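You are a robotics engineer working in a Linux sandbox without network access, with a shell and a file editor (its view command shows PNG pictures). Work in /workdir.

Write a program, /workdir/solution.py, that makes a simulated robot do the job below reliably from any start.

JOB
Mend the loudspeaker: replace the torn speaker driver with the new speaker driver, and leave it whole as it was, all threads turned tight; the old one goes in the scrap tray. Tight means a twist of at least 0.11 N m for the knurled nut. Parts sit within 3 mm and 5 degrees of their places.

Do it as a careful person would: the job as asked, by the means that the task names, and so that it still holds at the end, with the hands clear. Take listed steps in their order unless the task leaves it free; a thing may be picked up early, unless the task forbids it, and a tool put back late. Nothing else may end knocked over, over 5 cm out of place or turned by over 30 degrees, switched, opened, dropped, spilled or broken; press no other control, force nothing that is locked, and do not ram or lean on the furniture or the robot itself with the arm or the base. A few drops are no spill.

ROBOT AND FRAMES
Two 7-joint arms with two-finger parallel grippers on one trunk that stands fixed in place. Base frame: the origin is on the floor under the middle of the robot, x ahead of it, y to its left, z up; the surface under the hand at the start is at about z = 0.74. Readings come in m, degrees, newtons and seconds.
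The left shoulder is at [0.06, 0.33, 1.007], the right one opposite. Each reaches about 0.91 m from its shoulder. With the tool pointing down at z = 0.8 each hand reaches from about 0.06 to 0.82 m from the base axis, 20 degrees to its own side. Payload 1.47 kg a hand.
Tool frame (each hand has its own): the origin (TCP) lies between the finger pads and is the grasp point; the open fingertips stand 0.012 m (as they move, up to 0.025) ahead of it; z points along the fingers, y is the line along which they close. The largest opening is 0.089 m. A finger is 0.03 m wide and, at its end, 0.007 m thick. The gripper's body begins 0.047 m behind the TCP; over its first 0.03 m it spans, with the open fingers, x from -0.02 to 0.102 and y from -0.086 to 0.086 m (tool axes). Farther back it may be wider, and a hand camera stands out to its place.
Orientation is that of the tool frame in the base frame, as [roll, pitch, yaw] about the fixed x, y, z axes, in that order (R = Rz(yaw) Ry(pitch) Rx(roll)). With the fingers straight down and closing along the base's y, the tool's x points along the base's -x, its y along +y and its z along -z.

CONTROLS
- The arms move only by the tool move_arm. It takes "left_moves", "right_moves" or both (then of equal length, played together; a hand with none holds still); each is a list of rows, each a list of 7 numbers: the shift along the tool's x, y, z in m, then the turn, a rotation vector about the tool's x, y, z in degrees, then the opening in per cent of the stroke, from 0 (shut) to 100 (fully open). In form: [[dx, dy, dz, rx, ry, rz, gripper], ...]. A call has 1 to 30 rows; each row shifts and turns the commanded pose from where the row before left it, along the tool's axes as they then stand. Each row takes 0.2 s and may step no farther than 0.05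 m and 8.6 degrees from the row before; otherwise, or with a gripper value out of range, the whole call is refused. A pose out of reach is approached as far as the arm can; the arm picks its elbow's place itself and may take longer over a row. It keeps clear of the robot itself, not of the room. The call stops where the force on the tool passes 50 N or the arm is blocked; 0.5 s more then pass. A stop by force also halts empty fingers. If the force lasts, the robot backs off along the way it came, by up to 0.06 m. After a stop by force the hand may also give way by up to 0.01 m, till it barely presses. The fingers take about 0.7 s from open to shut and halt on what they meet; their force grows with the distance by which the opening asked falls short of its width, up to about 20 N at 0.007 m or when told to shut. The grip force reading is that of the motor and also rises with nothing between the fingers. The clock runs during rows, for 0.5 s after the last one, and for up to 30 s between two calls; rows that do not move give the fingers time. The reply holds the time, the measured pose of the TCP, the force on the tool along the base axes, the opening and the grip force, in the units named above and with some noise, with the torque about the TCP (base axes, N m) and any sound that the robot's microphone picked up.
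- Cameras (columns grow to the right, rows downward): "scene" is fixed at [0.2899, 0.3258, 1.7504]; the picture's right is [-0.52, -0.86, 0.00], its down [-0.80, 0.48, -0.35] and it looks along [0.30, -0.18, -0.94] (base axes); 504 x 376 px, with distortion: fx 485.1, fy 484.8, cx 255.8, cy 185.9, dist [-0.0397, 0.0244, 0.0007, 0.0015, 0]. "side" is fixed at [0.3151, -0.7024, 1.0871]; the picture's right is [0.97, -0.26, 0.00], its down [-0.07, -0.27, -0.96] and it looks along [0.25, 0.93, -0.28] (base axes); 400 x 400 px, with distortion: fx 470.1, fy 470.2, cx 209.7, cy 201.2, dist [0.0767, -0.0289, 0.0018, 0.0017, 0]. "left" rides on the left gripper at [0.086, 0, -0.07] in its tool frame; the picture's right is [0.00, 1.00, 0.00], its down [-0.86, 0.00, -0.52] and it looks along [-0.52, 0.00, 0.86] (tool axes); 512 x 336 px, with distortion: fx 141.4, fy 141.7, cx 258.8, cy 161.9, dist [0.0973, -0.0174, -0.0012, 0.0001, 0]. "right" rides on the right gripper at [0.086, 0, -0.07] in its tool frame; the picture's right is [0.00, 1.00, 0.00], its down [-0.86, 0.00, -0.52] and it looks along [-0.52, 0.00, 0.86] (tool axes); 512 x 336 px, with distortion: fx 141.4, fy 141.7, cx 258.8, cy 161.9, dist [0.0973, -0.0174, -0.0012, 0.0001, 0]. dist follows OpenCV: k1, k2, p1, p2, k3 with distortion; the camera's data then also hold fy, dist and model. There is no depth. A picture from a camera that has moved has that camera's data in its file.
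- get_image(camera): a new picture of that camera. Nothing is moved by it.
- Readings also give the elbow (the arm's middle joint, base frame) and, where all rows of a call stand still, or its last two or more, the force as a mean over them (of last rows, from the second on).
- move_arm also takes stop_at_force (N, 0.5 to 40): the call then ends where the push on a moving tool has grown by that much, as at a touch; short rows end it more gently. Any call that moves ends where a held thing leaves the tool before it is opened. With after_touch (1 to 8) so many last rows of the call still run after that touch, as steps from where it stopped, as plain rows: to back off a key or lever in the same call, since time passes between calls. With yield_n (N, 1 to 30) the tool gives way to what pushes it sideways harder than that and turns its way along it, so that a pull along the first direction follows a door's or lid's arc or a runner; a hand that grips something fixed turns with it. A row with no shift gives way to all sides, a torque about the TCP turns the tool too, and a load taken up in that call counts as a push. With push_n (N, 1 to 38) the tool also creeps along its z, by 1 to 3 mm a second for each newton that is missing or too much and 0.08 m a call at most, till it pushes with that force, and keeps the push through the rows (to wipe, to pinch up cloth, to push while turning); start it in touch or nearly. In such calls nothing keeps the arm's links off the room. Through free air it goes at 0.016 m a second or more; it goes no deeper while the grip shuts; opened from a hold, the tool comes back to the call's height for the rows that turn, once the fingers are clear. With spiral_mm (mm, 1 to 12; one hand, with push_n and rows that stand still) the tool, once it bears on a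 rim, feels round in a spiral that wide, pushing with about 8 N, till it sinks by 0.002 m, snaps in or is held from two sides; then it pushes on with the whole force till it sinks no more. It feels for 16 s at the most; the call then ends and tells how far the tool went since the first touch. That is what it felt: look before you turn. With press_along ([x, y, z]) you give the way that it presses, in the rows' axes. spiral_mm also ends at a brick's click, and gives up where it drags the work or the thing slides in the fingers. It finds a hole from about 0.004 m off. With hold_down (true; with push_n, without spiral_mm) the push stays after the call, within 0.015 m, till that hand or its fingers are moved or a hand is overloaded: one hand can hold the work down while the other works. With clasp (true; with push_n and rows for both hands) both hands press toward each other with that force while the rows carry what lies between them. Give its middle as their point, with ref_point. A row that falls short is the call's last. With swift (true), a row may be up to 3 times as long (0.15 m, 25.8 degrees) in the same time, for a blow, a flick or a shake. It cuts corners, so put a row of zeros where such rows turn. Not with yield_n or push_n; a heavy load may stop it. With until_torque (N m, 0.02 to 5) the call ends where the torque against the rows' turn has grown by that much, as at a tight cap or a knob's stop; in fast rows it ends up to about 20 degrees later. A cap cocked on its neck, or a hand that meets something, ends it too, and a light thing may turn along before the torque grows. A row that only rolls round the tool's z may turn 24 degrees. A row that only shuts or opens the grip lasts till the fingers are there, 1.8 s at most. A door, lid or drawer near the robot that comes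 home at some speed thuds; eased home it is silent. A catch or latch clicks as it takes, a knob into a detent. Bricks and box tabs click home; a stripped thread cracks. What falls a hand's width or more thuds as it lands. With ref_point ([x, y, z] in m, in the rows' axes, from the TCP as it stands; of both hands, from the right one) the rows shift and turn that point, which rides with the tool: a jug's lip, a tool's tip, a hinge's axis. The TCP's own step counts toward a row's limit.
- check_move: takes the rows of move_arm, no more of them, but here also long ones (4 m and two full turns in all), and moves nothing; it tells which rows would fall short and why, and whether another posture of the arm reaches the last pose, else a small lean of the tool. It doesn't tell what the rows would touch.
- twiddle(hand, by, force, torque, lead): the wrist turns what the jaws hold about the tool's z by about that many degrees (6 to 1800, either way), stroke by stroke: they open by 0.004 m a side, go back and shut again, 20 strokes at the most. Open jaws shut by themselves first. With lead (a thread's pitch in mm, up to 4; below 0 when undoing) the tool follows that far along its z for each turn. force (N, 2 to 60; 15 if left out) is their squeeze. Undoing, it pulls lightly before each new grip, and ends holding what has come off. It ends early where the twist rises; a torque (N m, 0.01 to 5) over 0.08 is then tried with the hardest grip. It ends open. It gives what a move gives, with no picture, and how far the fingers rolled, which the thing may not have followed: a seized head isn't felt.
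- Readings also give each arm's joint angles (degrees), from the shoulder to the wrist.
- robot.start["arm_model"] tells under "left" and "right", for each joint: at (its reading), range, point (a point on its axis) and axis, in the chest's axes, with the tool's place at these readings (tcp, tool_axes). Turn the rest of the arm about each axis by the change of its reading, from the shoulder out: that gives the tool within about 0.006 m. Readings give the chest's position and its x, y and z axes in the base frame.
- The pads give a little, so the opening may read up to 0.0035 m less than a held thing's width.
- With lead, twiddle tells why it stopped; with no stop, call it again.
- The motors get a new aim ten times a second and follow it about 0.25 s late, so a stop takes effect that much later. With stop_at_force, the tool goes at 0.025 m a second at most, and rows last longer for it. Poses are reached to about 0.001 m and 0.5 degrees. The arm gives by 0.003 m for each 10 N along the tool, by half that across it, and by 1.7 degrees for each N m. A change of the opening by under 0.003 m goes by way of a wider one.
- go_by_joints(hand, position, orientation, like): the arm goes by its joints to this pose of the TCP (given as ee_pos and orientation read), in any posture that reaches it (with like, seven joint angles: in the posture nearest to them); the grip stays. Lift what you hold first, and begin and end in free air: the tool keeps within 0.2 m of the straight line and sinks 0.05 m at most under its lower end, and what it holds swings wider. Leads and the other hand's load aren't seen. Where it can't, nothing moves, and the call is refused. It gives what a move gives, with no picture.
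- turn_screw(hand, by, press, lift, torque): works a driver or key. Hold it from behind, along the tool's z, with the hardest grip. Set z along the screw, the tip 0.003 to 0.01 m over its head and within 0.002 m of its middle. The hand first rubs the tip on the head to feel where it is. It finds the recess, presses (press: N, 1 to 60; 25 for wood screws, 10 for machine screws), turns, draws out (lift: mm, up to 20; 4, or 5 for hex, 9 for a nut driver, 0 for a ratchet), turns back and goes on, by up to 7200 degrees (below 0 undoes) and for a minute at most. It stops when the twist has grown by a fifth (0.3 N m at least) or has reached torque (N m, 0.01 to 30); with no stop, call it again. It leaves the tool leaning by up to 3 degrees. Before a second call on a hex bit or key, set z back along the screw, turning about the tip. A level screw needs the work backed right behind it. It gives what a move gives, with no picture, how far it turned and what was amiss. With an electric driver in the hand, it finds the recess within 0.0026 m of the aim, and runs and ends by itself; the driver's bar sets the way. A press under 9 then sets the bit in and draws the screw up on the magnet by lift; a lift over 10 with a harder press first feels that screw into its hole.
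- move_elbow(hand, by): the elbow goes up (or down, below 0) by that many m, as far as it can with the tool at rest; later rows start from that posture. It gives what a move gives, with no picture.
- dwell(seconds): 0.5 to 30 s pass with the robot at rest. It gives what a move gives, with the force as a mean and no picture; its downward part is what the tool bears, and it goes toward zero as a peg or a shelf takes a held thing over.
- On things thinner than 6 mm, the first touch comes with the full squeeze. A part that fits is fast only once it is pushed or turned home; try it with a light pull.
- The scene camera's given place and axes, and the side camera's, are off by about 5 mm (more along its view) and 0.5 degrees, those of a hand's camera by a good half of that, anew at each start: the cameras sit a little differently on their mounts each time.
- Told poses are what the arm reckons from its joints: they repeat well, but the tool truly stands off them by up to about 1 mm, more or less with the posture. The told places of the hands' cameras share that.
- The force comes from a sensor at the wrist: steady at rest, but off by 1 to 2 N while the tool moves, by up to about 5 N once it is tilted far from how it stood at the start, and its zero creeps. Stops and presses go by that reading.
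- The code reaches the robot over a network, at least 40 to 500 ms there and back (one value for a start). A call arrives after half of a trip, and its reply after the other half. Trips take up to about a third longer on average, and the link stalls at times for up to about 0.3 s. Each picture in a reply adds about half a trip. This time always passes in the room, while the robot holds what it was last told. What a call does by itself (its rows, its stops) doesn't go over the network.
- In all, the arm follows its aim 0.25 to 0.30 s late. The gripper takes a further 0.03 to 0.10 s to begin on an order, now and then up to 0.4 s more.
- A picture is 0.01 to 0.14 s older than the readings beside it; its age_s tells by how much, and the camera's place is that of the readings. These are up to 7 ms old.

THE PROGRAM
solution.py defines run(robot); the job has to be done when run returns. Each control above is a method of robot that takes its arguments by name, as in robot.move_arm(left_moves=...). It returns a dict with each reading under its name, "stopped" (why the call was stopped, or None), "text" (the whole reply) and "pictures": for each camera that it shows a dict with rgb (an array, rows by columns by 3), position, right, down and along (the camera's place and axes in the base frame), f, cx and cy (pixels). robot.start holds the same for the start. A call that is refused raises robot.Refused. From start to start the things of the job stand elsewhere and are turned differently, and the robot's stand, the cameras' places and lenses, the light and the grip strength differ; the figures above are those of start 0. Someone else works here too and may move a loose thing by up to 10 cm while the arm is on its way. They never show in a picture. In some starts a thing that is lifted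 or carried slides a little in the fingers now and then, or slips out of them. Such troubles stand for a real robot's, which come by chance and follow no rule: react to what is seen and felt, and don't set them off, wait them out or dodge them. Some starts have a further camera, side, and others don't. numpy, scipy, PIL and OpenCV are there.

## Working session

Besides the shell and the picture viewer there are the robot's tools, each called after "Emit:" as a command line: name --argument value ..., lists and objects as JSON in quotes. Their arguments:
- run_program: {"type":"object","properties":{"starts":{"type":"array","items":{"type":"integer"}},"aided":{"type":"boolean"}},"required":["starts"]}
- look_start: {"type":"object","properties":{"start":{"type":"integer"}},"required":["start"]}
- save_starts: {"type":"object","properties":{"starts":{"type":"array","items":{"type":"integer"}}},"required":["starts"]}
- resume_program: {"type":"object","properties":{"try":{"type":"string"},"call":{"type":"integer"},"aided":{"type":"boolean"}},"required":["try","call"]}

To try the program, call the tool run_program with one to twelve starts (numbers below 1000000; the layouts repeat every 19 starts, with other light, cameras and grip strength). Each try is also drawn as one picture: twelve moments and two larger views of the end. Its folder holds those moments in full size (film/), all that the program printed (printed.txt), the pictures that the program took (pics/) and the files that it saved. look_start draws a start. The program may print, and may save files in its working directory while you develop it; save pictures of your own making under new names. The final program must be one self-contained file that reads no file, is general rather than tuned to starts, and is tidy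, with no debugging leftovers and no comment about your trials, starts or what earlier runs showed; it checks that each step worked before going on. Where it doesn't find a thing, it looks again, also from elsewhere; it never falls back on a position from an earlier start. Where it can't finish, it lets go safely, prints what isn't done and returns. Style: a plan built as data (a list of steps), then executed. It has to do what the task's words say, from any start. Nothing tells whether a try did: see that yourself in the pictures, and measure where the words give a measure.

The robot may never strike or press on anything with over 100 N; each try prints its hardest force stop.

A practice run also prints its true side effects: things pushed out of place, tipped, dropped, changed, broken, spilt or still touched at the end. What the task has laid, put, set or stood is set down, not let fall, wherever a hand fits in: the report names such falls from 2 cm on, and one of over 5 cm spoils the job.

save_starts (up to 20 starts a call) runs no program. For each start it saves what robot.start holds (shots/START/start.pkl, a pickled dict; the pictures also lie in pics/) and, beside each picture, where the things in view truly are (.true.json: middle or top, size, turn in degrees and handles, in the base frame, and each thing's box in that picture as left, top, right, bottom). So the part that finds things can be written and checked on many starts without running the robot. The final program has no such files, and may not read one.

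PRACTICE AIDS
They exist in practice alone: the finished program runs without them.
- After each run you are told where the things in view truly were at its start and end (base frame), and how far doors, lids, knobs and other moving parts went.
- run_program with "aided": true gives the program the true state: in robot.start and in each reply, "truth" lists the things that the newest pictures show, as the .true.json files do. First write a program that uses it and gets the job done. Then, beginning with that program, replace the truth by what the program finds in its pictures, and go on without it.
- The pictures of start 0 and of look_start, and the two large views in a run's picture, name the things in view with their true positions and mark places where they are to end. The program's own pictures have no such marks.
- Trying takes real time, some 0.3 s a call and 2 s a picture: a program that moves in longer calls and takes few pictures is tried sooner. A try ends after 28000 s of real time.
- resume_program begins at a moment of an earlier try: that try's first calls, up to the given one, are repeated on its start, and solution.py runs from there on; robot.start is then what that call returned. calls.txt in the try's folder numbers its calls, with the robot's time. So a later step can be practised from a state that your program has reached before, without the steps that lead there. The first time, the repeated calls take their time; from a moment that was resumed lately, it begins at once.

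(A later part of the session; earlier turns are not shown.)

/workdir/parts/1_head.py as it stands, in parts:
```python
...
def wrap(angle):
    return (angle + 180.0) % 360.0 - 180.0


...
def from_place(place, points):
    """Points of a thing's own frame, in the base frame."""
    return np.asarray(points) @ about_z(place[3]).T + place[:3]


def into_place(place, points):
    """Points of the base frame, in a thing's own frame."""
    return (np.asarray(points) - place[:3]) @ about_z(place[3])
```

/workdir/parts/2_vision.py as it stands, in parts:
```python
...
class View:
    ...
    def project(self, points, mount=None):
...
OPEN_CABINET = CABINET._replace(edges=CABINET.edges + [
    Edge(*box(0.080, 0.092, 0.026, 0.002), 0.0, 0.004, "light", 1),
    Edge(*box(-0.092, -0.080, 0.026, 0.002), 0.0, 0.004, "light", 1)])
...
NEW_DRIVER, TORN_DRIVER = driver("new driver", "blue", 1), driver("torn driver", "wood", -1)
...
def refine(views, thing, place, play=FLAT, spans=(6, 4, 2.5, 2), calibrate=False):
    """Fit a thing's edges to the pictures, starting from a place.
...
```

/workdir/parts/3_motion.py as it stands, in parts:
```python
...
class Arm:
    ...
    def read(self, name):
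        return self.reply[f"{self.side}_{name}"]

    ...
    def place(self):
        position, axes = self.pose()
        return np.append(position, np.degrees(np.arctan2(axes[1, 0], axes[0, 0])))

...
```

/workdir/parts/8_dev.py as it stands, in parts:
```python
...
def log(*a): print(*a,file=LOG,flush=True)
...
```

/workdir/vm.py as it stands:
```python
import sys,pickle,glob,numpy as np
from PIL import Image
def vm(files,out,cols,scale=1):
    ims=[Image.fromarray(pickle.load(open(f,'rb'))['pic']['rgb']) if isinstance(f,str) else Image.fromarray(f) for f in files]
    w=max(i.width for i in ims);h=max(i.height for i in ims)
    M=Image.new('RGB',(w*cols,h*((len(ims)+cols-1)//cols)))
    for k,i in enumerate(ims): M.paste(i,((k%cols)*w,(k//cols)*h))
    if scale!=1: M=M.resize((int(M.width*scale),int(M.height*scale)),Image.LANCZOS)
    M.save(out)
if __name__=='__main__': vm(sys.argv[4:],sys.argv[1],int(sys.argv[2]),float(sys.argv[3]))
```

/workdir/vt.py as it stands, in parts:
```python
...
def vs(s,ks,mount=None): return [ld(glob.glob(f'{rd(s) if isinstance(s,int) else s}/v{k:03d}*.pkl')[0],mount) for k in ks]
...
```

```bash
cd /workdir; for s in 43 44 46 41 47 38 29; do echo == $s $(grep -m1 'PIC.*line_up.*new:' -A1 <(awk '/===== 8 /{f=1} f' runs/037_start$s/log.txt) | sed -E 's/.*new:\[\(\[[^,]*,[^,]*,([0-9.]+).*/\1/; s/.*\[ *\S+ +\S+ +(\S+) .*/\1/' | tr '\n' ' '); awk '/===== 21 /{f=1} f' runs/037_start$s/log.txt | grep 'lower<lay\|lower<fit_gr\|heard\|!!!\|l lay_grille<fit' | sed -E 's/^([0-9]+) [0-9.]+ l (\w+)<(\w+)\S* +(\{[^}]*\})? *\[[^,]*,[^,]*, 0\.8([0-9.]+)\] \[[^]]*\] F (\[[^]]*\]) T \S+ w (\S+) \S+/\2<\3 \5/; s/lower<lay_grille /L/; s/lower<fit_grille /P/; s/lay_grille<fit_grille /S/; s/ +row.*TOUCH//; s/ +row 3 it sank.*sides//; s/\[.the left tool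 went[^]]*\][^]]*\]//; s/heard: //; s/!!!!!.*/!/; s/fingers<let_go /O/' | tr -d "[]'" | cut -c1-24 | tr -s ' \n' ' ' | cut -c1-420; echo; done; awk '/===== 21 /{f=1} f' runs/037_start44/log.txt | grep 'PIC.*check_seated' | grep -o 'grille:\S*\|cabinet:\S*' | paste - - | head -3
```

```text
== 43 0.765 0.7755
L445 L444 L458 L447 L447 L459 L443 L449 L46 S446 P675 P675 P676 ! L415 L415 L414 L418 L413 L419 L413 L427 L437 S401 P66 P652 P658 ! L451 L451 L451 L458 L433 L454 L449 L467 L461 S414 O414 pop P653 snap rise<fit_grille 744 pop P648 snap rise<fit_grille 743 pop P649 snap 

== 44 0.765 0.7747
L445 L444 L445 L442 L444 L441 L443 L452 L447 S434 P666 P673 P654 ! L523 ! L44 L439 L446 L439 L441 L446 L44 L444 L452 S427 P664 P673 P651 ! ! L44 L44 L438 L439 L439 L44 L438 L441 L44 S416 P666 P684 P663 ! L427 L424 L414 L428 L424 L416 L428 L433 L438 S389 P661 P665 P647 ! 

== 46 0.765 0.7742
L441 L443 L44 L455 L442 L44 L444 L429 L449 S419 O422 pop P649 snap 

== 41 0.761 0.7708
L413 snap P642 

== 47 0.765 0.7743
L448 L419 snap P648 

== 38 0.765 0.7745
L427 snap O435 pop P646 snap 

== 29 0.761 0.7704
L446 L443 L439 L447 L415 snap P645 

cabinet:[([0.659,0.137,0.783],-131.0,0)]	grille:[([0.68,0.161,0.83],-132.0,1)]
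cabinet:[([0.659,0.137,0.783],-131.0,0)]	grille:[([0.68,0.162,0.83],-131.0,1)]
cabinet:[([0.658,0.138,0.783],-131.0,0)]	grille:[([0.679,0.162,0.83],-131.0,1)]
```

```bash
cd /workdir; cat > t24.py <<'E'
from vt import *
ims=[]
for s in (43,44,46,29):
    L=open(f'runs/037_start{s}/log.txt').read().split('===== 21')[1]
    k=[int(l.split()[2]) for l in L.split('\n') if ' PIC ' in l][0]
    v=vs(f'runs/037_start{s}',[k])[0]; c=v.d['places']['cabinet']
    c=refine([v],OPEN_CABINET,c,spans=(5,3,2,2)).place; r=refine([v],NEW_DRIVER,c,spans=(5,3,2,2)); print(s,1000*into_place(c,r.place[:3]),wrap(2*(r.place[3]-c[3]))/2,r.share)
    y,x=np.mgrid[-0.04:0.04:0.00025,-0.11:0.11:0.00025]
    px=v.project(from_place(c,np.stack([x,y,0*x+0.003],-1))).astype(np.float32)
    if s in(44,29): ims.append(cv2.remap(v.raw,px[...,0],px[...,1],cv2.INTER_CUBIC))
cv2.imwrite('my/a.png',np.vstack(ims)[...,::-1])
E
python3 t24.py
```

```text
43 [ 0.34 -0.87  0.  ] -0.10771406113407522 0.7751971954425942
44 [-0.21 -0.2   0.  ] -0.9128754744921537 0.9045671438309475
46 [-0.03  0.47  0.  ] -0.6420940526570433 0.7923361573668322
29 [ 0.1 -0.3  0. ] 0.024110142726897266 0.7528483786152498
```

View /workdir/my/a.png

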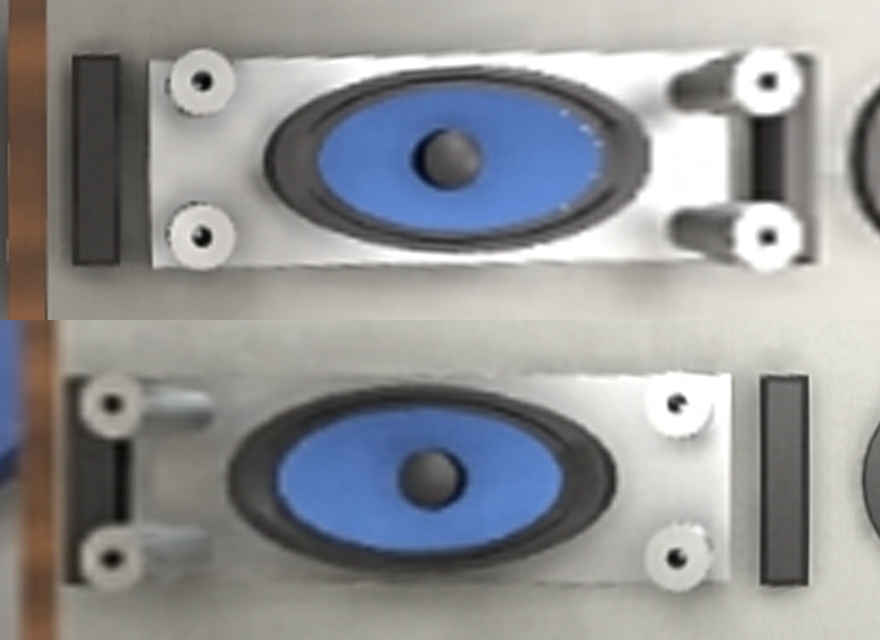

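```bash
cd /workdir; cat > t25.py <<'E'
from vt import *
import re
for run in sorted(glob.glob(f'runs/{sys.argv[1]}_*')):
    step=0; out=[]; T=open(f'{run}/log.txt').read().split('\n')
    for l in T:
        m=re.match(r'===== (\d+)',l)
        if m: step=int(m.group(1)); done=False
        if ' PIC ' in l and not done and ((step==8 and 'check_seated' in l) or (step in(10,11,13,17,21) and 'over_cabinet' in l)):
            done=True; v=vs(run,[int(l.split()[2])])[0]; c=v.d['places']['cabinet']
            c=refine([v],OPEN_CABINET,c,spans=(5,3,2,2)).place; r=refine([v],NEW_DRIVER,c,spans=(5,3,2,2)); d=1000*into_place(c,r.place[:3])
            out.append('%d:%4.1f %4.1f %4.1f°'%(step,d[0],d[1],wrap(2*(r.place[3]-c[3]))/2))
    print(run[-2:],' | '.join(out))
E
python3 t25.py 037; python3 t19.py 037 | sed -E 's/:e[0-9.]+,z/:/g; s/,F[0-9.]+//g' | cut -c1-700
```

```text
26 8:-1.0  0.0  0.2° | 10:-1.2  0.5  0.2° | 11:-1.1 -0.2  0.1° | 13:-1.1 -0.1  0.5° | 17:-1.2  0.5  0.1° | 21:-0.9  0.1  0.2°
29 8:-0.1 -0.2 -0.0° | 10:-0.2 -0.3 -0.1° | 11: 0.3 -0.5 -0.1° | 13: 0.4 -0.5  0.1° | 17: 0.2 -0.3 -0.2° | 21: 0.1 -0.3  0.0°
35 8: 0.2 -0.2  0.1° | 10: 0.7 -0.2  0.1° | 11: 0.4 -0.5  0.2° | 13: 0.5 -0.5  0.3° | 17: 0.9 -0.6  0.2° | 21: 0.4 -0.4  0.1°
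36 8:-0.3  0.2 -0.4° | 10:-0.1  0.3 -0.5° | 11: 0.3  0.2 -0.3° | 13:-0.1  0.0 -0.4° | 17: 0.1  0.2 -0.5° | 21:-0.2  0.2 -0.5°
38 8: 0.1  0.3 -0.3° | 10:-0.3  0.9 -0.3° | 11: 0.2  0.0 -0.3° | 13:-0.6  0.1 -0.4° | 17:-0.3  0.8 -0.3° | 21: 0.1  0.3 -0.3°
41 8: 0.3  0.1  0.4° | 10: 0.0  0.8  0.4° | 11: 0.7 -0.2  0.4° | 13:-0.0 -0.1  0.7° | 17:-0.7  0.6 -0.1° | 21: 0.3  0.1  0.4°
42 
43 8: 0.4 -0.9 -0.0° | 10: 0.4 -0.8  0.1° | 11: 0.1 -1.2  0.1° | 13: 0.2 -1.1  0.3° | 17: 0.3 -0.7 -0.1° | 21: 0.3 -0.9 -0.1°
44 8:-0.3 -0.2 -0.9° | 10:-0.5  0.5 -0.9° | 11: 0.1 -0.5 -0.9° | 13:-0.6 -0.3 -0.8° | 17:-0.7  0.4 -1.1° | 21:-0.2 -0.2 -0.9° | 21:-0.3 -0.2 -0.9° | 21:-0.2 -0.2 -0.9°
45 8:-0.5  0.2 -0.3° | 10:-0.8  0.9 -0.3° | 11:-1.3 -0.1 -0.2° | 13:-0.8  0.1 -0.3° | 17:-0.8  0.9 -0.3° | 21:-0.5  0.2 -0.3°
46 8:-0.1  0.6 -0.5° | 10: 0.1  0.6 -0.3° | 11:-0.5  0.2 -0.4° | 13: 0.1  0.2 -0.5° | 17: 0.2  0.5 -0.4° | 21:-0.0  0.5 -0.6°
47 8:-0.3 -0.2 -0.0° | 10:-0.2  0.0  0.0° | 11: 0.0 -0.5 -0.1° | 13:-0.2 -0.6 -0.2° | 17:-0.3 -0.0 -0.1° | 21:-0.1 -0.3  0.1°
(1, 1) 0
   
(1, 2) 0
   
(2, 1) 0
   
(2, 2) 0
   
```

```bash
cd /workdir && wc -l parts/*.py && cat parts/1_head.py && cat parts/2_vision.py
```

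```text
   49 parts/1_head.py
  371 parts/2_vision.py
  231 parts/3_motion.py
  689 parts/4_job.py
   46 parts/5_plan.py
   79 parts/8_dev.py
   18 parts/collect.py
 1483 total
"""Mend the loudspeaker: grille off, nuts off, driver exchanged, nuts on and tight, grille on.

Lengths are in metres and angles in degrees. A place is (x, y, z, yaw) in the base frame.
"""
import re
from collections import namedtuple
from contextlib import suppress
from itertools import product

import cv2
import numpy as np
from scipy.spatial.transform import Rotation

TABLE = 0.74
BAFFLE = 0.815


class Setback(Exception):
    """A step did not work out; it may be tried again."""


def wrap(angle):
    return (angle + 180.0) % 360.0 - 180.0


def about_z(yaw):
    return Rotation.from_euler("z", yaw, degrees=True).as_matrix()


def pointing_down(yaw):
    """Tool axes with the fingers straight down and the tool's x at this yaw."""
    return about_z(yaw) @ np.diag([1.0, -1.0, -1.0])


def apart(place, other):
    """How far two places differ, counting 0.001 for each degree."""
    return max(np.linalg.norm(place[:2] - other[:2]), 0.001 * abs(wrap(place[3] - other[3])))


def from_place(place, points):
    """Points of a thing's own frame, in the base frame."""
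    return np.asarray(points) @ about_z(place[3]).T + place[:3]


def into_place(place, points):
    """Points of the base frame, in a thing's own frame."""
    return (np.asarray(points) - place[:3]) @ about_z(place[3])


# ------------------------------------------------------------------------------------ pictures

def ramp(values, low, high):
    return np.clip((values - low) / (high - low), 0.0, 1.0)


class View:
    """One picture with its camera. `mount` is the camera's own small shift and turn."""

    def __init__(self, picture, mount=None, tool=None, width=0.0):
        self.position = np.array(picture["position"], float)
        left, _, right = np.linalg.svd([picture["right"], picture["down"], picture["along"]])
        self.axes = left @ right
        self.focal = np.array([picture["f"], picture.get("fy", picture["f"])])
        self.centre = np.array([picture["cx"], picture["cy"]])
        self.lens = np.array(picture.get("dist", np.zeros(5)), float)
        self.mount = np.zeros(6) if mount is None else mount
        rgb = np.asarray(picture["rgb"], np.float32) + 4.0
        self.widest = min(4.5, 1.3 * np.sum((np.array(rgb.shape[1::-1]) / 2 / self.focal) ** 2))
        self.clear = np.ones(rgb.shape[:2], np.float32)
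        if tool is not None:
            self.hide_gripper(tool, width)
        self.maps = self.tints(rgb / self.mat_colour(rgb))

    def project(self, points, mount=None):
        mount = self.mount if mount is None else mount
        local = (np.asarray(points) - self.position) @ self.axes.T
        local = local + np.cross(mount[3:], local) + mount[:3]
        x, y = np.moveaxis(local[..., :2] / np.maximum(local[..., 2:], 1e-4), -1, 0)
        k1, k2, p1, p2, k3 = self.lens
        r2 = np.minimum(x * x + y * y, self.widest)
        gain = 1 + k1 * r2 + k2 * r2 ** 2 + k3 * r2 ** 3 + 2 * np.clip(p1 * y + p2 * x, -0.1, 0.1)
        return np.stack([x * gain + p2 * r2, y * gain + p1 * r2], -1) * self.focal + self.centre

    def hide_gripper(self, tool, width):
        position, axes = tool
        half = width / 2 - 0.001
        tip = 0.026 - 110 * max(0.0, width - 0.03) ** 3.2
        self.clear[int(self.project(position + axes @ (0.028, 0, -0.047))[1]) - 3:] = 0.0
        pad = [(half, tip), (half + 0.010, tip), (half, tip - 0.06), (half + 0.024, tip - 0.05)]
        link = [(half, tip - 0.06), (half + 0.024, tip - 0.05), (0.09, -0.06), (0.04, -0.06)]
        for side in (-1, 1):
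            for part in (pad, link):
                corners = np.array([(x, side * y, z) for x in (-0.015, 0.015) for y, z in part])
                self.hide(corners @ axes.T + position)

    def hide(self, corners):
        """Disregard the part of the picture that a solid with these corners covers."""
        outline = cv2.convexHull(np.clip(self.project(corners), -2000, 2000).astype(np.int32))
        cv2.fillConvexPoly(self.clear, outline, 0.0)
        cv2.polylines(self.clear, [outline], True, 0.0, 6)

    def mat_colour(self, rgb):
        """The colour of the grey work mat: the commonest pale grey at table height."""
        x, y = np.mgrid[0.25:0.85:0.005, -0.3:0.6:0.005]
        pixels = self.project(np.stack([x, y, np.full_like(x, TABLE)], -1))
        colours = self.sample(rgb, pixels)[self.sample(self.clear, pixels) > 0.99]
        if len(colours) < 200:
            colours = rgb[self.clear > 0.99]
        shares = colours / colours.mean(axis=1, keepdims=True)
        grey, near = np.ones(3), np.ones(len(colours), bool)
        for tolerance in (0.16, 0.09, 0.05):
            closer = np.abs(shares - grey).max(axis=1) < tolerance
            near = closer if closer.sum() > 20 else near
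            grey = np.median(shares[near], axis=0)
        return (grey * np.median(colours[near].mean(axis=1))).astype(np.float32)

    @staticmethod
    def tints(rgb):
        """Maps of the picture: three plain channels for edges, and how well each tint fits (0 to 1)."""
        red, green, blue = np.moveaxis(cv2.GaussianBlur(rgb, (0, 0), 0.7), -1, 0)
        light = (red + green + blue) / 3
        warm, ruddy = (red - blue) / (red + blue), (red - green) / (red + green)
        neutral = 1 - ramp(np.maximum(np.abs(warm), np.abs(ruddy)), 0.05, 0.13)
        yellowish = ramp((green - blue) / np.maximum(red - blue, 0.02), 0.10, 0.22)
        return {"light": rgb.mean(axis=2), "warm": rgb[..., 0] - rgb[..., 2],
                "vivid": rgb.mean(axis=2) + 1.5 * np.maximum(np.ptp(rgb, axis=2) - 0.04, 0.0),
                "neutral": neutral,
                "wood": ramp(warm, 0.07, 0.18) * yellowish,
                "red": ramp(ruddy, 0.14, 0.26) * (1 - yellowish),
                "blue": ramp(-warm, 0.15, 0.32),
                "dark": (1 - ramp(light, 0.55, 0.9)) * (1 - ramp(np.abs(warm), 0.2, 0.45)),
                "pale": neutral * ramp(light, 0.55, 0.85)}

    @staticmethod
    def sample(image, pixels):
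        pixels = np.clip(pixels, -9999, 9999).astype(np.float32)
        return cv2.remap(image, pixels[..., 0], pixels[..., 1], cv2.INTER_LINEAR)

    def from_above(self, name, points, unseen):
        """A map's values at a grid of points, with `unseen` where the picture does not show them."""
        pixels = self.project(points)
        return np.where(self.sample(self.clear, pixels) > 0.99, self.sample(self.maps[name], pixels), unseen)


# ------------------------------------------------------------------------------ what things look like

# A patch is a set of points of a thing that show a tint, or that are darker than those `beside` them.
# An edge is a stretch of its outline, which runs from `bottom` to `top`, and across which a channel
# rises outward (1), falls (-1) or does either (0). A thing's foot is how far it reaches under its origin.
Patch = namedtuple("Patch", "tint height points beside", defaults=[None])
Edge = namedtuple("Edge", "points normals bottom top channel rise")
Thing = namedtuple("Thing", "name size foot patches edges")
Fit = namedtuple("Fit", "place tilt share")


def box(x_low, x_high, half_width, spacing=0.003):
    """Points round a rectangle, with their outward normals."""
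    def along(low, high):
        return np.linspace(low + 0.003, high - 0.003, max(2, int((high - low) / spacing)))
    rows = [(x, side * half_width, 0, side) for side in (-1, 1) for x in along(x_low, x_high)]
    rows += [(x, y, side, 0) for x, side in ((x_low, -1), (x_high, 1)) for y in along(-half_width, half_width)]
    return np.array(rows)[:, :2], np.array(rows)[:, 2:]


def oval(middle, half_length, half_width, count=48):
    """Points round an ellipse, with their outward normals."""
    angles = np.linspace(0, 2 * np.pi, count, endpoint=False)
    ring = np.stack([np.cos(angles), np.sin(angles)], -1)
    normals = ring / (half_length, half_width)
    return ring * (half_length, half_width) + middle, normals / np.linalg.norm(normals, axis=1)[:, None]


def line(x_low, x_high, y=0.0):
    return np.array([(x, y) for x in np.linspace(x_low, x_high, 9)])


# The cabinet's frame has its origin on the baffle, in the middle of the driver's seat; x points to the
# tweeter. A driver's origin is under the middle of its plate, the grille's under the middle of its rim.
STUDS = np.array([(0.0622, 0.017), (-0.0627, -0.017), (0.0622, -0.017), (-0.0627, 0.017)])
STUD_HEIGHT, PLATE, MAGNET, GRILLE_HEIGHT, NUT_HEIGHT = 0.012, 0.003, 0.030, 0.026, 0.017

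CABINET = Thing(
    "cabinet", (0.28, 0.11), BAFFLE - TABLE,
    [Patch("wood", 0.0, np.vstack([line(-0.09, 0.16, y) for y in (-0.0505, 0.0505)])),
     Patch("wood", 0.0, np.array([(x, y) for x in (-0.1035, 0.168) for y in (-0.04, -0.02, 0.02, 0.04)])),
     Patch("neutral", 0.0, box(-0.09, 0.156, 0.038, 0.02)[0]),
     Patch("light", 0.002, oval((0.132, 0), 0.019, 0.019, 10)[0],
           np.array([(0.133, 0), (0.156, -0.023), (0.156, 0.023), (0.109, -0.025), (0.109, 0.025)]))],
    [Edge(*box(-0.099, 0.1635, 0.0457), 0.0, 0.0, "warm", 1),
     Edge(*oval((0.132, 0), 0.0262, 0.0262), 0.0, 0.002, "light", 1)])
GRILLE = Thing(
    "grille", (0.19, 0.059), 0.0,
    [Patch("neutral", GRILLE_HEIGHT, np.vstack([line(-0.09, 0.09, y) for y in (-0.022, 0.022)])),
     *[Patch("light", GRILLE_HEIGHT, line(-0.08, 0.08, 0.021 * y), line(-0.08, 0.08, 0.042 * y)) for y in (-1, 1)],
     *[Patch("light", GRILLE_HEIGHT, line(-0.02, 0.02, 0.089 * x)[:, ::-1], line(-0.02, 0.02, 0.104 * x)[:, ::-1])
       for x in (-1, 1)]],
    [Edge(*box(-0.0954, 0.0954, 0.0295), 0.0, GRILLE_HEIGHT, "vivid", 1)])
CLOSED_CABINET = CABINET._replace(edges=CABINET.edges + GRILLE.edges)
OPEN_CABINET = CABINET._replace(edges=CABINET.edges + [
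    Edge(*box(0.080, 0.092, 0.026, 0.002), 0.0, 0.004, "light", 1),
    Edge(*box(-0.092, -0.080, 0.026, 0.002), 0.0, 0.004, "light", 1)])


def driver(name, cone_tint, cone_rise):
    cone = np.vstack([oval((0, 0), 0.025, 0.011, 12)[0], line(0.012, 0.028), line(-0.028, -0.012)])
    ears = np.vstack([line(0.052, 0.066, y) * (x, 1) for x in (-1, 1) for y in (-0.01, 0.01)])
    return Thing(
        name, (0.144, 0.052), MAGNET,
        [Patch(cone_tint, 0.011, cone), Patch("dark", 0.012, oval((0, 0), 0.040, 0.020, 20)[0]),
         Patch("pale", PLATE, ears)],
        [Edge(*oval((0, 0), 0.033, 0.017), 0.011, 0.011, "warm", cone_rise),
         Edge(*oval((0, 0), 0.044, 0.022), PLATE, 0.012, "light", 1),
         Edge(*box(-0.072, 0.072, 0.026), 0.0, PLATE, "light", 0)])


NEW_DRIVER, TORN_DRIVER = driver("new driver", "blue", 1), driver("torn driver", "wood", -1)
SCRAP_TRAY = Thing(
    "scrap tray", (0.2, 0.13), 0.0,
    [Patch("red", 0.028, box(-0.092, 0.092, 0.057, 0.02)[0]),
     Patch("red", 0.004, np.vstack([line(-0.07, 0.07, y) for y in (-0.042, 0.042)])),
     Patch("neutral", 0.02, box(-0.115, 0.115, 0.08, 0.02)[0])],
    [Edge(*box(-0.1, 0.1, 0.065), 0.0, 0.028, "warm", -1)])


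# ---------------------------------------------------------------------------------- finding things

def grid(middle, half_x, half_y, step):
    x, y = np.meshgrid(np.arange(-half_x, half_x, step), np.arange(-half_y, half_y, step), indexing="ij")
    return np.stack([x + middle[0], y + middle[1], np.zeros_like(x)], -1)


def peaks(scores, apart, least, count):
    """The highest scores in a stack of grids that lie so many cells apart, each with its indices."""
    scores, found = scores.copy(), []
    while len(found) < count and scores.max() > least:
        *_, i, j = index = np.unravel_index(scores.argmax(), scores.shape)
        found.append((index, float(scores[index])))
        scores[..., max(0, i - apart):i + apart, max(0, j - apart):j + apart] = 0.0
    return found


def search(view, thing, height, near=None):
    """The few places, anywhere or near a given one, at which a thing's tints fit, each with how well (0 to 1)."""
    if near is None:
        middle, half, step, yaws = (0.58, 0.12), (0.36, 0.56), 0.004, np.arange(-180, 180, 4)
    else:
        middle, half, step, yaws = near, (0.12, 0.12), 0.003, near[3] + np.arange(-88, 92, 4)
    margin = int(0.19 / step)
    points = grid(middle, half[0] + margin * step, half[1] + margin * step, step)
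    rows, columns = points.shape[0] - 2 * margin, points.shape[1] - 2 * margin
    layers = [view.from_above(patch.tint, points + (0, 0, height + patch.height), np.float32(0.3))
              for patch in thing.patches]

    def mean(layer, spots, yaw):
        cells = margin + np.round(spots @ about_z(yaw)[:2, :2].T / step).astype(int)
        return sum(layer[i:i + rows, j:j + columns] for i, j in cells) / len(cells)

    scores = np.ones((len(yaws), rows, columns), np.float32)
    for score, yaw in zip(scores, yaws):
        for patch, layer in zip(thing.patches, layers):
            value = mean(layer, patch.points, yaw)
            if patch.beside is not None:
                value = 1.2 * np.sqrt(np.sqrt(np.maximum(0.0, 0.95 - value / mean(layer, patch.beside, yaw))))
            score *= value
    return [(np.array([*points[i + margin, j + margin, :2], height, yaws[k]]), score)
            for (k, i, j), score in peaks(scores, int(0.03 / step), 0.25, 4)]


def trace(view, edge, origin, axes, span):
    """Look for an edge within `span` pixels of where a pose puts it.

    Returns the edge's points in view (in the thing's frame), the directions across it in the picture, the
    pixels where it was found, a weight that is zero where it was not, and which points are on the thing's ends.
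    """
    camera = (view.position - origin) @ axes
    facing = np.sum((camera[:2] - edge.points) * edge.normals, axis=1) > 0
    local = np.column_stack([edge.points, np.where(facing, edge.bottom, edge.top)])
    sideways = 0.0005 * np.column_stack([edge.normals[:, 1], -edge.normals[:, 0], np.zeros(len(local))])
    pixels = view.project(local @ axes.T + origin)
    along = view.project((local + sideways) @ axes.T + origin) - pixels
    along /= np.linalg.norm(along, axis=1)[:, None] + 1e-9
    across = along[:, ::-1] * (1, -1)
    offsets = np.arange(-span - 1, span + 1.01, 0.5)
    strip = pixels[:, None] + offsets[None, :, None] * across[:, None]
    shown = view.sample(view.clear, strip).min(axis=1) > 0.99
    profile = sum(view.sample(view.maps[edge.channel], strip + k * along[:, None]) for k in (-1, 0, 1)) / 3
    slope = profile[:, 4:] - profile[:, :-4] + profile[:, 3:-1] - profile[:, 1:-3]
    slope = slope * edge.rise if edge.rise else np.abs(slope)
    offsets = offsets[2:-2]
    peak = np.argmax(slope * (1 - 0.4 * (offsets / span) ** 2), axis=1)
    index = np.arange(len(peak))
    for _ in range(2):
        peak = np.clip(peak, 1, len(offsets) - 2)
        peak = peak + np.argmax([slope[index, peak + k] for k in (-1, 0, 1)], axis=0) - 1
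    inner = np.clip(peak, 1, len(offsets) - 2)
    before, top, after = (slope[index, inner + k] for k in (-1, 0, 1))
    found = offsets[inner] + 0.25 * np.clip((after - before) / np.maximum(2 * top - before - after, 1e-6), -1, 1)
    weight = ramp(top, 0.05, 0.25) * (peak == inner)
    endwise = np.abs(edge.normals[:, 0]) > 0.7
    return [column[shown] for column in (local, across, pixels + found[:, None] * across, weight, endwise)]


FLAT = (0.02, 0.02, 1e-5, 1e-5, 1e-5, 0.2)
LEVEL = (0.02, 0.02, 0.002, 1e-5, 1e-5, 0.2)
ASKEW = (0.02, 0.02, 0.01, 0.2, 0.1, 0.2)
WIDE, VERY_WIDE = (9, 6, 4, 2.5, 2), (24, 16, 10, 6, 4, 2.5, 2)
MOUNT_PLAY = np.array([0.002] * 3 + [0.004] * 3)


def refine(views, thing, place, play=FLAT, spans=(6, 4, 2.5, 2), calibrate=False):
    """Fit a thing's edges to the pictures, starting from a place.

    `play` is how far it may shift along and turn (radians) about its own axes. With `calibrate`, the
    mount of the camera that took the pictures is fitted too, and corrected.
    """
    scale = np.concatenate([play, MOUNT_PLAY]) if calibrate else np.array(play)
    values = np.concatenate([np.zeros(6), views[0].mount / MOUNT_PLAY])[:len(scale)]

    def pose(values):
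        change = values[:6] * scale[:6]
        return from_place(place, change[:3]), about_z(place[3]) @ Rotation.from_rotvec(change[3:]).as_matrix()

    def misses(values):
        origin, axes = pose(values)
        mount = values[6:] * MOUNT_PLAY if calibrate else None
        return np.concatenate([np.sum((view.project(local @ axes.T + origin, mount) - found) * across, axis=1)
                               for view, (local, across, found, *_) in zip(views, traces)])

    for span in spans:
        traces = [[np.concatenate(column) for column in
                   zip(*(trace(view, edge, *pose(values), span) for edge in thing.edges))] for view in views]
        weights, endwise = (np.concatenate([columns[k] for columns in traces]) for k in (3, 4))
        if np.count_nonzero(weights) < 12:
            return Fit(place, 0.0, 0.0)
        now = misses(values)
        slopes = np.column_stack([(misses(values + 0.01 * unit) - now) / 0.01 for unit in np.eye(len(values))])
        step = np.zeros(len(values))
        for softness in span * np.array([1.0, 0.5, 0.3, 0.2, 0.2, 0.2]):
            trust = weights / (1 + ((now + slopes @ step) / softness) ** 2) ** 2
            step = -np.linalg.solve(slopes.T @ (trust[:, None] * slopes) + np.eye(len(values)),
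                                    slopes.T @ (trust * now) + values)
        values = values + step
        if calibrate:
            views[0].mount[:] = values[6:] * MOUNT_PLAY
    origin, axes = pose(values)
    good = (weights > 0.2) & (np.abs(misses(values)) < 0.8)
    share = sum(np.sum(good & group) / (np.sum(group) + 1) for group in (endwise, ~endwise)) / 2
    return Fit(np.append(origin, np.degrees(np.arctan2(axes[1, 0], axes[0, 0]))),
               np.degrees(np.arccos(min(1.0, axes[2, 2]))), share)


def refine_widely(view, thing, place, play):
    """The better of two fits: one that stays near the given place, and one that looks farther."""
    return max((refine([view], thing, place, play, spans) for spans in (WIDE, VERY_WIDE)), key=lambda fit: fit.share)


def dark_dots(view, points, step):
    """For a level grid of points: how plainly the picture shows a nut's bore there (0 to 1), or NaN."""
    light = view.from_above("light", points, np.nan)
    size = 2 * int(0.0045 / step) + 1
    unseen = cv2.dilate(np.isnan(light).astype(np.uint8), np.ones((size, size), np.uint8)) > 0
    light = np.nan_to_num(light, nan=1.0).astype(np.float32)
    dot, smooth = (cv2.GaussianBlur(light, (0, 0), blur / step) for blur in (0.0010, 0.0006))
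    ring = np.array([np.roll(smooth, tuple(shift), (0, 1))
                     for shift in np.round(oval((0, 0), 0.0045, 0.0045, 12)[0] / step).astype(int)])
    return np.where(unseen, np.nan, 1 - dot / np.sort(ring, axis=0)[1])


def find_bore(view, point, half):
    """The bore of a standing nut whose top is near a point, or None."""
    step = 0.0003
    points = grid(point, half + 0.006, half + 0.006, step) + (0, 0, point[2])
    contrast = np.nan_to_num(dark_dots(view, points, step))
    contrast[np.abs(points - point).max(axis=-1) > half] = 0.0
    if contrast.max() < 0.3:
        return None
    middle = points[np.unravel_index(contrast.argmax(), contrast.shape)]
    light = view.from_above("light", points, np.nan)
    near = np.linalg.norm(points - middle, axis=-1) < 0.0036
    depth = np.maximum(0.0, (light[near].min() + np.percentile(light[near], 80)) / 2 - light[near]) + 1e-9
    return depth @ points[near] / depth.sum()


def standing_nuts(views, middle, half, heights):
    """The tops of the nuts that stand near a point: dark dots on which most pictures agree."""
    step = 0.0006
    points = grid(middle, half, half, step)
    contrast = np.array([[dark_dots(view, points + (0, 0, height), step) for height in heights] for view in views])
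    scores = np.nansum(np.minimum(contrast, 0.6), axis=0) / np.maximum(np.isfinite(contrast).sum(axis=0), 3)
    return [points[i, j] + (0, 0, heights[k]) for (k, i, j), _ in peaks(scores, int(0.012 / step), 0.25, 8)]


def corners_of(thing, place):
    """Points that span a thing's outline."""
    return from_place(place, [(*point, height) for edge in thing.edges for point in edge.points
                              for height in (edge.bottom, edge.top)])


def outside(place, size, points):
    """How far points lie outside a thing's footprint; 0 inside it."""
    flat = np.asarray(points)[..., :2] - place[:2]
    return np.linalg.norm(np.maximum(np.abs(flat @ about_z(place[3])[:2, :2]) - np.divide(size, 2), 0), axis=-1)


def mat_clearance(views, points, step, taken):
    """For a grid of points on the table: how far each is from the nearest spot that is not bare mat."""
    votes, seen = 0.0, 0.0
    for view in views:
        light, neutral = (view.from_above(name, points, np.nan) for name in ("light", "neutral"))
        steepness = (view.position[2] - TABLE) / np.linalg.norm(points - view.position, axis=-1)
        weight = np.isfinite(light) * steepness ** 4
        votes = votes + weight * ((neutral > 0.5) & (light > 0.55) & (light < 1.28))
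        seen = seen + weight
    bare = (votes > 0.5 * seen + 0.01) & ~taken
    _, labels, stats, _ = cv2.connectedComponentsWithStats(
        cv2.morphologyEx(bare.astype(np.uint8), cv2.MORPH_OPEN, np.ones((3, 3), np.uint8)), connectivity=4)
    mat = labels == 1 + np.argmax(stats[1:, cv2.CC_STAT_AREA])
    return step * cv2.distanceTransform(np.pad(mat, 1).astype(np.uint8), cv2.DIST_L2, 5)[1:-1, 1:-1]
```

```bash
cd /workdir && cat parts/3_motion.py
```

```text
# ------------------------------------------------------------------------------------- one arm

STROKE = 0.0888
REACH = 0.70
CLEAR_HEIGHT = 0.91
UPPER_ARM, FOREARM = (0.293, 0.0525), (0.3425, 0.0775)
WRIST = (0.076, 0.247)


def fingertips(width):
    """How far the fingertips stand ahead of the TCP at an opening."""
    return np.interp(width, (0.0, 0.014, 0.027, 0.040, 0.052, 0.059, 0.071, 0.089),
                     (0.024, 0.025, 0.025, 0.0241, 0.0225, 0.0212, 0.0184, 0.012))


class Arm:
    """One arm with its gripper and camera. It keeps track of the commanded pose (the aim)."""

    def __init__(self, robot, side):
        self.robot, self.side = robot, side
        self.sign = 1 if side == "left" else -1
        self.shoulder = np.array([0.06, 0.33 * self.sign, 1.007])
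        self.reply = robot.start
        self.datum = np.zeros(3)
        self.aim, self.axes = self.pose()
        self.opening = min(STROKE, self.read("grip_width"))
        camera = robot.start["pictures"][side]
        self.eye = (np.array(camera["position"]) - self.aim) @ self.axes
        self.eye_axes = {name: np.array(camera[name]) @ self.axes for name in ("right", "down", "along")}
        self.mount = np.zeros(6)
        self.aim_is_sure = True
        self.sounds = []

    def read(self, name):
        return self.reply[f"{self.side}_{name}"]

    def pose(self):
        axes = Rotation.from_euler("xyz", self.read("orientation"), degrees=True).as_matrix()
        return self.read("ee_pos") - self.datum, axes

    def place(self):
        position, axes = self.pose()
        return np.append(position, np.degrees(np.arctan2(axes[1, 0], axes[0, 0])))

    @property
    def yaw(self):
        return np.degrees(np.arctan2(self.axes[1, 0], self.axes[0, 0]))

    def distance(self, point):
        return np.linalg.norm(np.asarray(point[:2]) - self.shoulder[:2])

    def bearing(self, point):
        """The yaw at which the wrist is in the middle of its range with the tool at this point."""
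        return np.degrees(np.arctan2(point[1] - self.shoulder[1], point[0] - self.shoulder[0]))

    def wrist(self):
        """How far the wrist is twisted from the middle of its range."""
        return wrap(self.yaw - self.bearing(self.aim))

    def easy_yaw(self, point, yaw):
        """This yaw or its opposite, whichever twists the wrist less."""
        return wrap(yaw if abs(wrap(yaw - self.bearing(point))) <= 90 else yaw + 180)

    def within_reach(self, point):
        """The point, drawn toward the shoulder as far as its height calls for."""
        rise = point[2] + WRIST[1] - self.shoulder[2]
        span = np.hypot(*UPPER_ARM) + np.hypot(*FOREARM) - 0.008
        limit = np.sqrt(span ** 2 - rise ** 2) + WRIST[0]
        share = min(1.0, limit / self.distance(point))
        return np.append(self.shoulder[:2] + share * (point[:2] - self.shoulder[:2]), point[2])

    def posture(self, point, yaw):
        """Joint angles that hold the tool there, pointing down, with the elbow up."""
        out, rise = self.distance(point) - WRIST[0], point[2] + WRIST[1] - self.shoulder[2]
        upper, fore, span = np.hypot(*UPPER_ARM), np.hypot(*FOREARM), np.hypot(out, rise)
        at_shoulder = np.arccos(min(1.0, (upper ** 2 + span ** 2 - fore ** 2) / (2 * upper * span)))
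        at_wrist = np.arccos(min(1.0, (fore ** 2 + span ** 2 - upper ** 2) / (2 * fore * span)))
        lean = np.arctan2(out, rise)
        second = np.degrees(lean - at_shoulder - np.arctan2(*UPPER_ARM[::-1]))
        both = np.degrees(lean + at_wrist + np.arctan2(*FOREARM[::-1]))
        bearing = self.bearing(point)
        return [-self.sign * bearing, second, 0, both - second, 0, 180 - both,
                self.sign * wrap(yaw - bearing)]

    def row(self, shift=(0, 0, 0), turn=(0, 0, 0)):
        return [*map(float, shift), *map(float, turn), float(100 * self.opening / STROKE)]

    def rows_to(self, position, axes, step):
        turn = Rotation.from_matrix(self.axes.T @ axes).as_rotvec(degrees=True)
        shift = position - self.aim
        count = int(np.ceil(max(np.linalg.norm(shift) / step, np.linalg.norm(turn) / 8.0, 1)))
        rows, now = [], self.axes
        for _ in range(count):
            rows.append(self.row(now.T @ shift / count, turn / count))
            now = now @ Rotation.from_rotvec(turn / count, degrees=True).as_matrix()
        return rows

    def rows_turning(self, angle, per_row=24.0):
        """Rows that roll the tool about its own axis; a positive angle is anticlockwise from above."""
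        count = int(np.ceil(abs(angle) / per_row - 1e-6))
        return [self.row(turn=(0, 0, -angle / count)) for _ in range(count)]

    def play(self, rows, **options):
        """Run the rows. Returns why they were cut short, or None."""
        for first in range(0, len(rows), 30):
            part, start = rows[first:first + 30], self.aim
            self.reply = self.robot.move_arm(**{f"{self.side}_moves": part}, **options)
            self.sounds += [word for line in self.reply["text"].splitlines() if line.startswith("heard")
                            for word in re.findall("snap|pop", line)]
            for row in part:
                self.aim = self.aim + self.axes @ row[:3]
                self.axes = self.axes @ Rotation.from_rotvec(row[3:6], degrees=True).as_matrix()
            stopped = self.reply["stopped"]
            position, way = self.pose()[0], self.aim - start
            if stopped and "row's line" in stopped and way @ way > 1e-8:
                self.aim = start + way * (way @ (position - start)) / (way @ way)
            elif stopped or "push_n" in options or np.linalg.norm(position - self.aim) > 0.004:
                self.resync()
            if stopped:
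                return stopped
        return None

    def resync(self):
        """Take the measured pose for the aim, after a move that did not end where it was told to."""
        self.aim, self.axes = self.pose()
        self.aim_is_sure = False

    def move(self, position, axes=None, step=0.04, **options):
        """Go straight to a pose."""
        position = np.array(position[:3], float)
        axes = self.axes if axes is None else axes
        return self.play(self.rows_to(position, axes, step), **options)

    def glide(self, position, yaw=None, step=0.04):
        """Go straight through free air, pointing down, and make sure of having arrived."""
        position = np.array(position[:3], float)
        yaw = self.yaw if yaw is None else yaw
        twist = wrap(yaw - self.bearing(position)) - self.wrist()
        if abs(twist) > 30:
            self.play(self.rows_turning(twist))
        for _ in range(2):
            stopped = self.move(position, pointing_down(yaw), step)
            if stopped:
                raise Setback(f"the {self.side} arm was {stopped}")
            if self.miss(position, yaw) < 0.0025:
                return
            self.resync()
        if self.miss(position, yaw) > 0.004:
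            raise Setback(f"the {self.side} hand cannot get to {np.round(position, 3)}")

    def miss(self, position, yaw):
        """How far the tool is off a pose, counting 0.002 for each degree."""
        here, axes = self.pose()
        angle = Rotation.from_matrix(axes.T @ pointing_down(yaw)).magnitude()
        return max(np.linalg.norm(here - position), 0.002 * np.degrees(angle))

    def travel(self, position, yaw):
        """Go by the joints, which also restores the elbow-up posture and a known aim."""
        position = np.array(position[:3], float)
        try:
            self.reply = self.robot.go_by_joints(
                hand=self.side, position=(position + self.datum).tolist(),
                orientation=[180.0, 0.0, float(wrap(yaw))],
                like=[float(angle) for angle in self.posture(position, yaw)])
        except self.robot.Refused:
            return self.glide(position, yaw)
        if self.reply["stopped"] or self.miss(position, yaw) > 0.004:
            self.resync()
            raise Setback(f"the {self.side} arm did not arrive: {self.reply['stopped']}")
        self.aim, self.axes, self.aim_is_sure = position, pointing_down(yaw), True

    def hover(self, point, height, yaw):
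        """Go up to a height that is well clear of everything, and over a point."""
        self.rise(min(height, CLEAR_HEIGHT))
        position = self.within_reach(np.append(point[:2], height))
        if np.linalg.norm(position[:2] - self.aim[:2]) > 0.12:
            self.rise(CLEAR_HEIGHT)
            self.glide(self.within_reach(np.append(point[:2], max(height, CLEAR_HEIGHT))), yaw)
        if self.miss(position, yaw) > 0.0013:
            self.glide(position, yaw)
        if not self.aim_is_sure or abs(self.read("joint angles")[2]) > 20:
            self.travel(position, yaw)

    def rest(self):
        """Stand aside, off the table and out of the other arm's way."""
        position = np.array([0.25, 0.55 * self.sign, 1.08])
        if self.miss(position, 0.0) > 0.01:
            self.rise(1.03)
            self.travel(position, 0.0)

    def rise(self, height, step=0.04):
        """Go straight up to at least this height."""
        if self.aim[2] < height:
            return self.move(self.within_reach(np.append(self.aim[:2], height)), step=step)

    def lower(self, height, force=3.0, step=0.003):
        """Go straight down to this height or to a touch. Returns whether it touched."""
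        return self.move([*self.aim[:2], height], step=step, stop_at_force=force) is not None

    def heard_snap(self):
        return self.sounds[-1:] == ["snap"]

    def fingers(self, opening):
        """Set the opening and return the width that the fingers come to."""
        self.opening = opening
        self.play([self.row()])
        return self.read("grip_width")

    def load(self):
        """The upward force on the resting tool."""
        self.play([self.row()] * 3)
        return self.read("mean force")[2]

    def twist(self):
        """The anticlockwise torque on the resting tool, as a mean of several readings."""
        readings = [self.read("ft_torque")[2]]
        for _ in range(3):
            self.play([self.row()])
            readings.append(self.read("ft_torque")[2])
        return np.mean(readings)

    def look(self):
        """A picture, placed by the tool's own readings, so that what is seen and what is felt agree."""
        self.play([self.row()])
        position, axes = self.pose()
        picture = dict(self.robot.get_image(camera=self.side)["pictures"][self.side],
                       position=position + axes @ self.eye,
                       **{name: axes @ axis for name, axis in self.eye_axes.items()})
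        return View(picture, self.mount, (position, axes), self.read("grip_width"))
```

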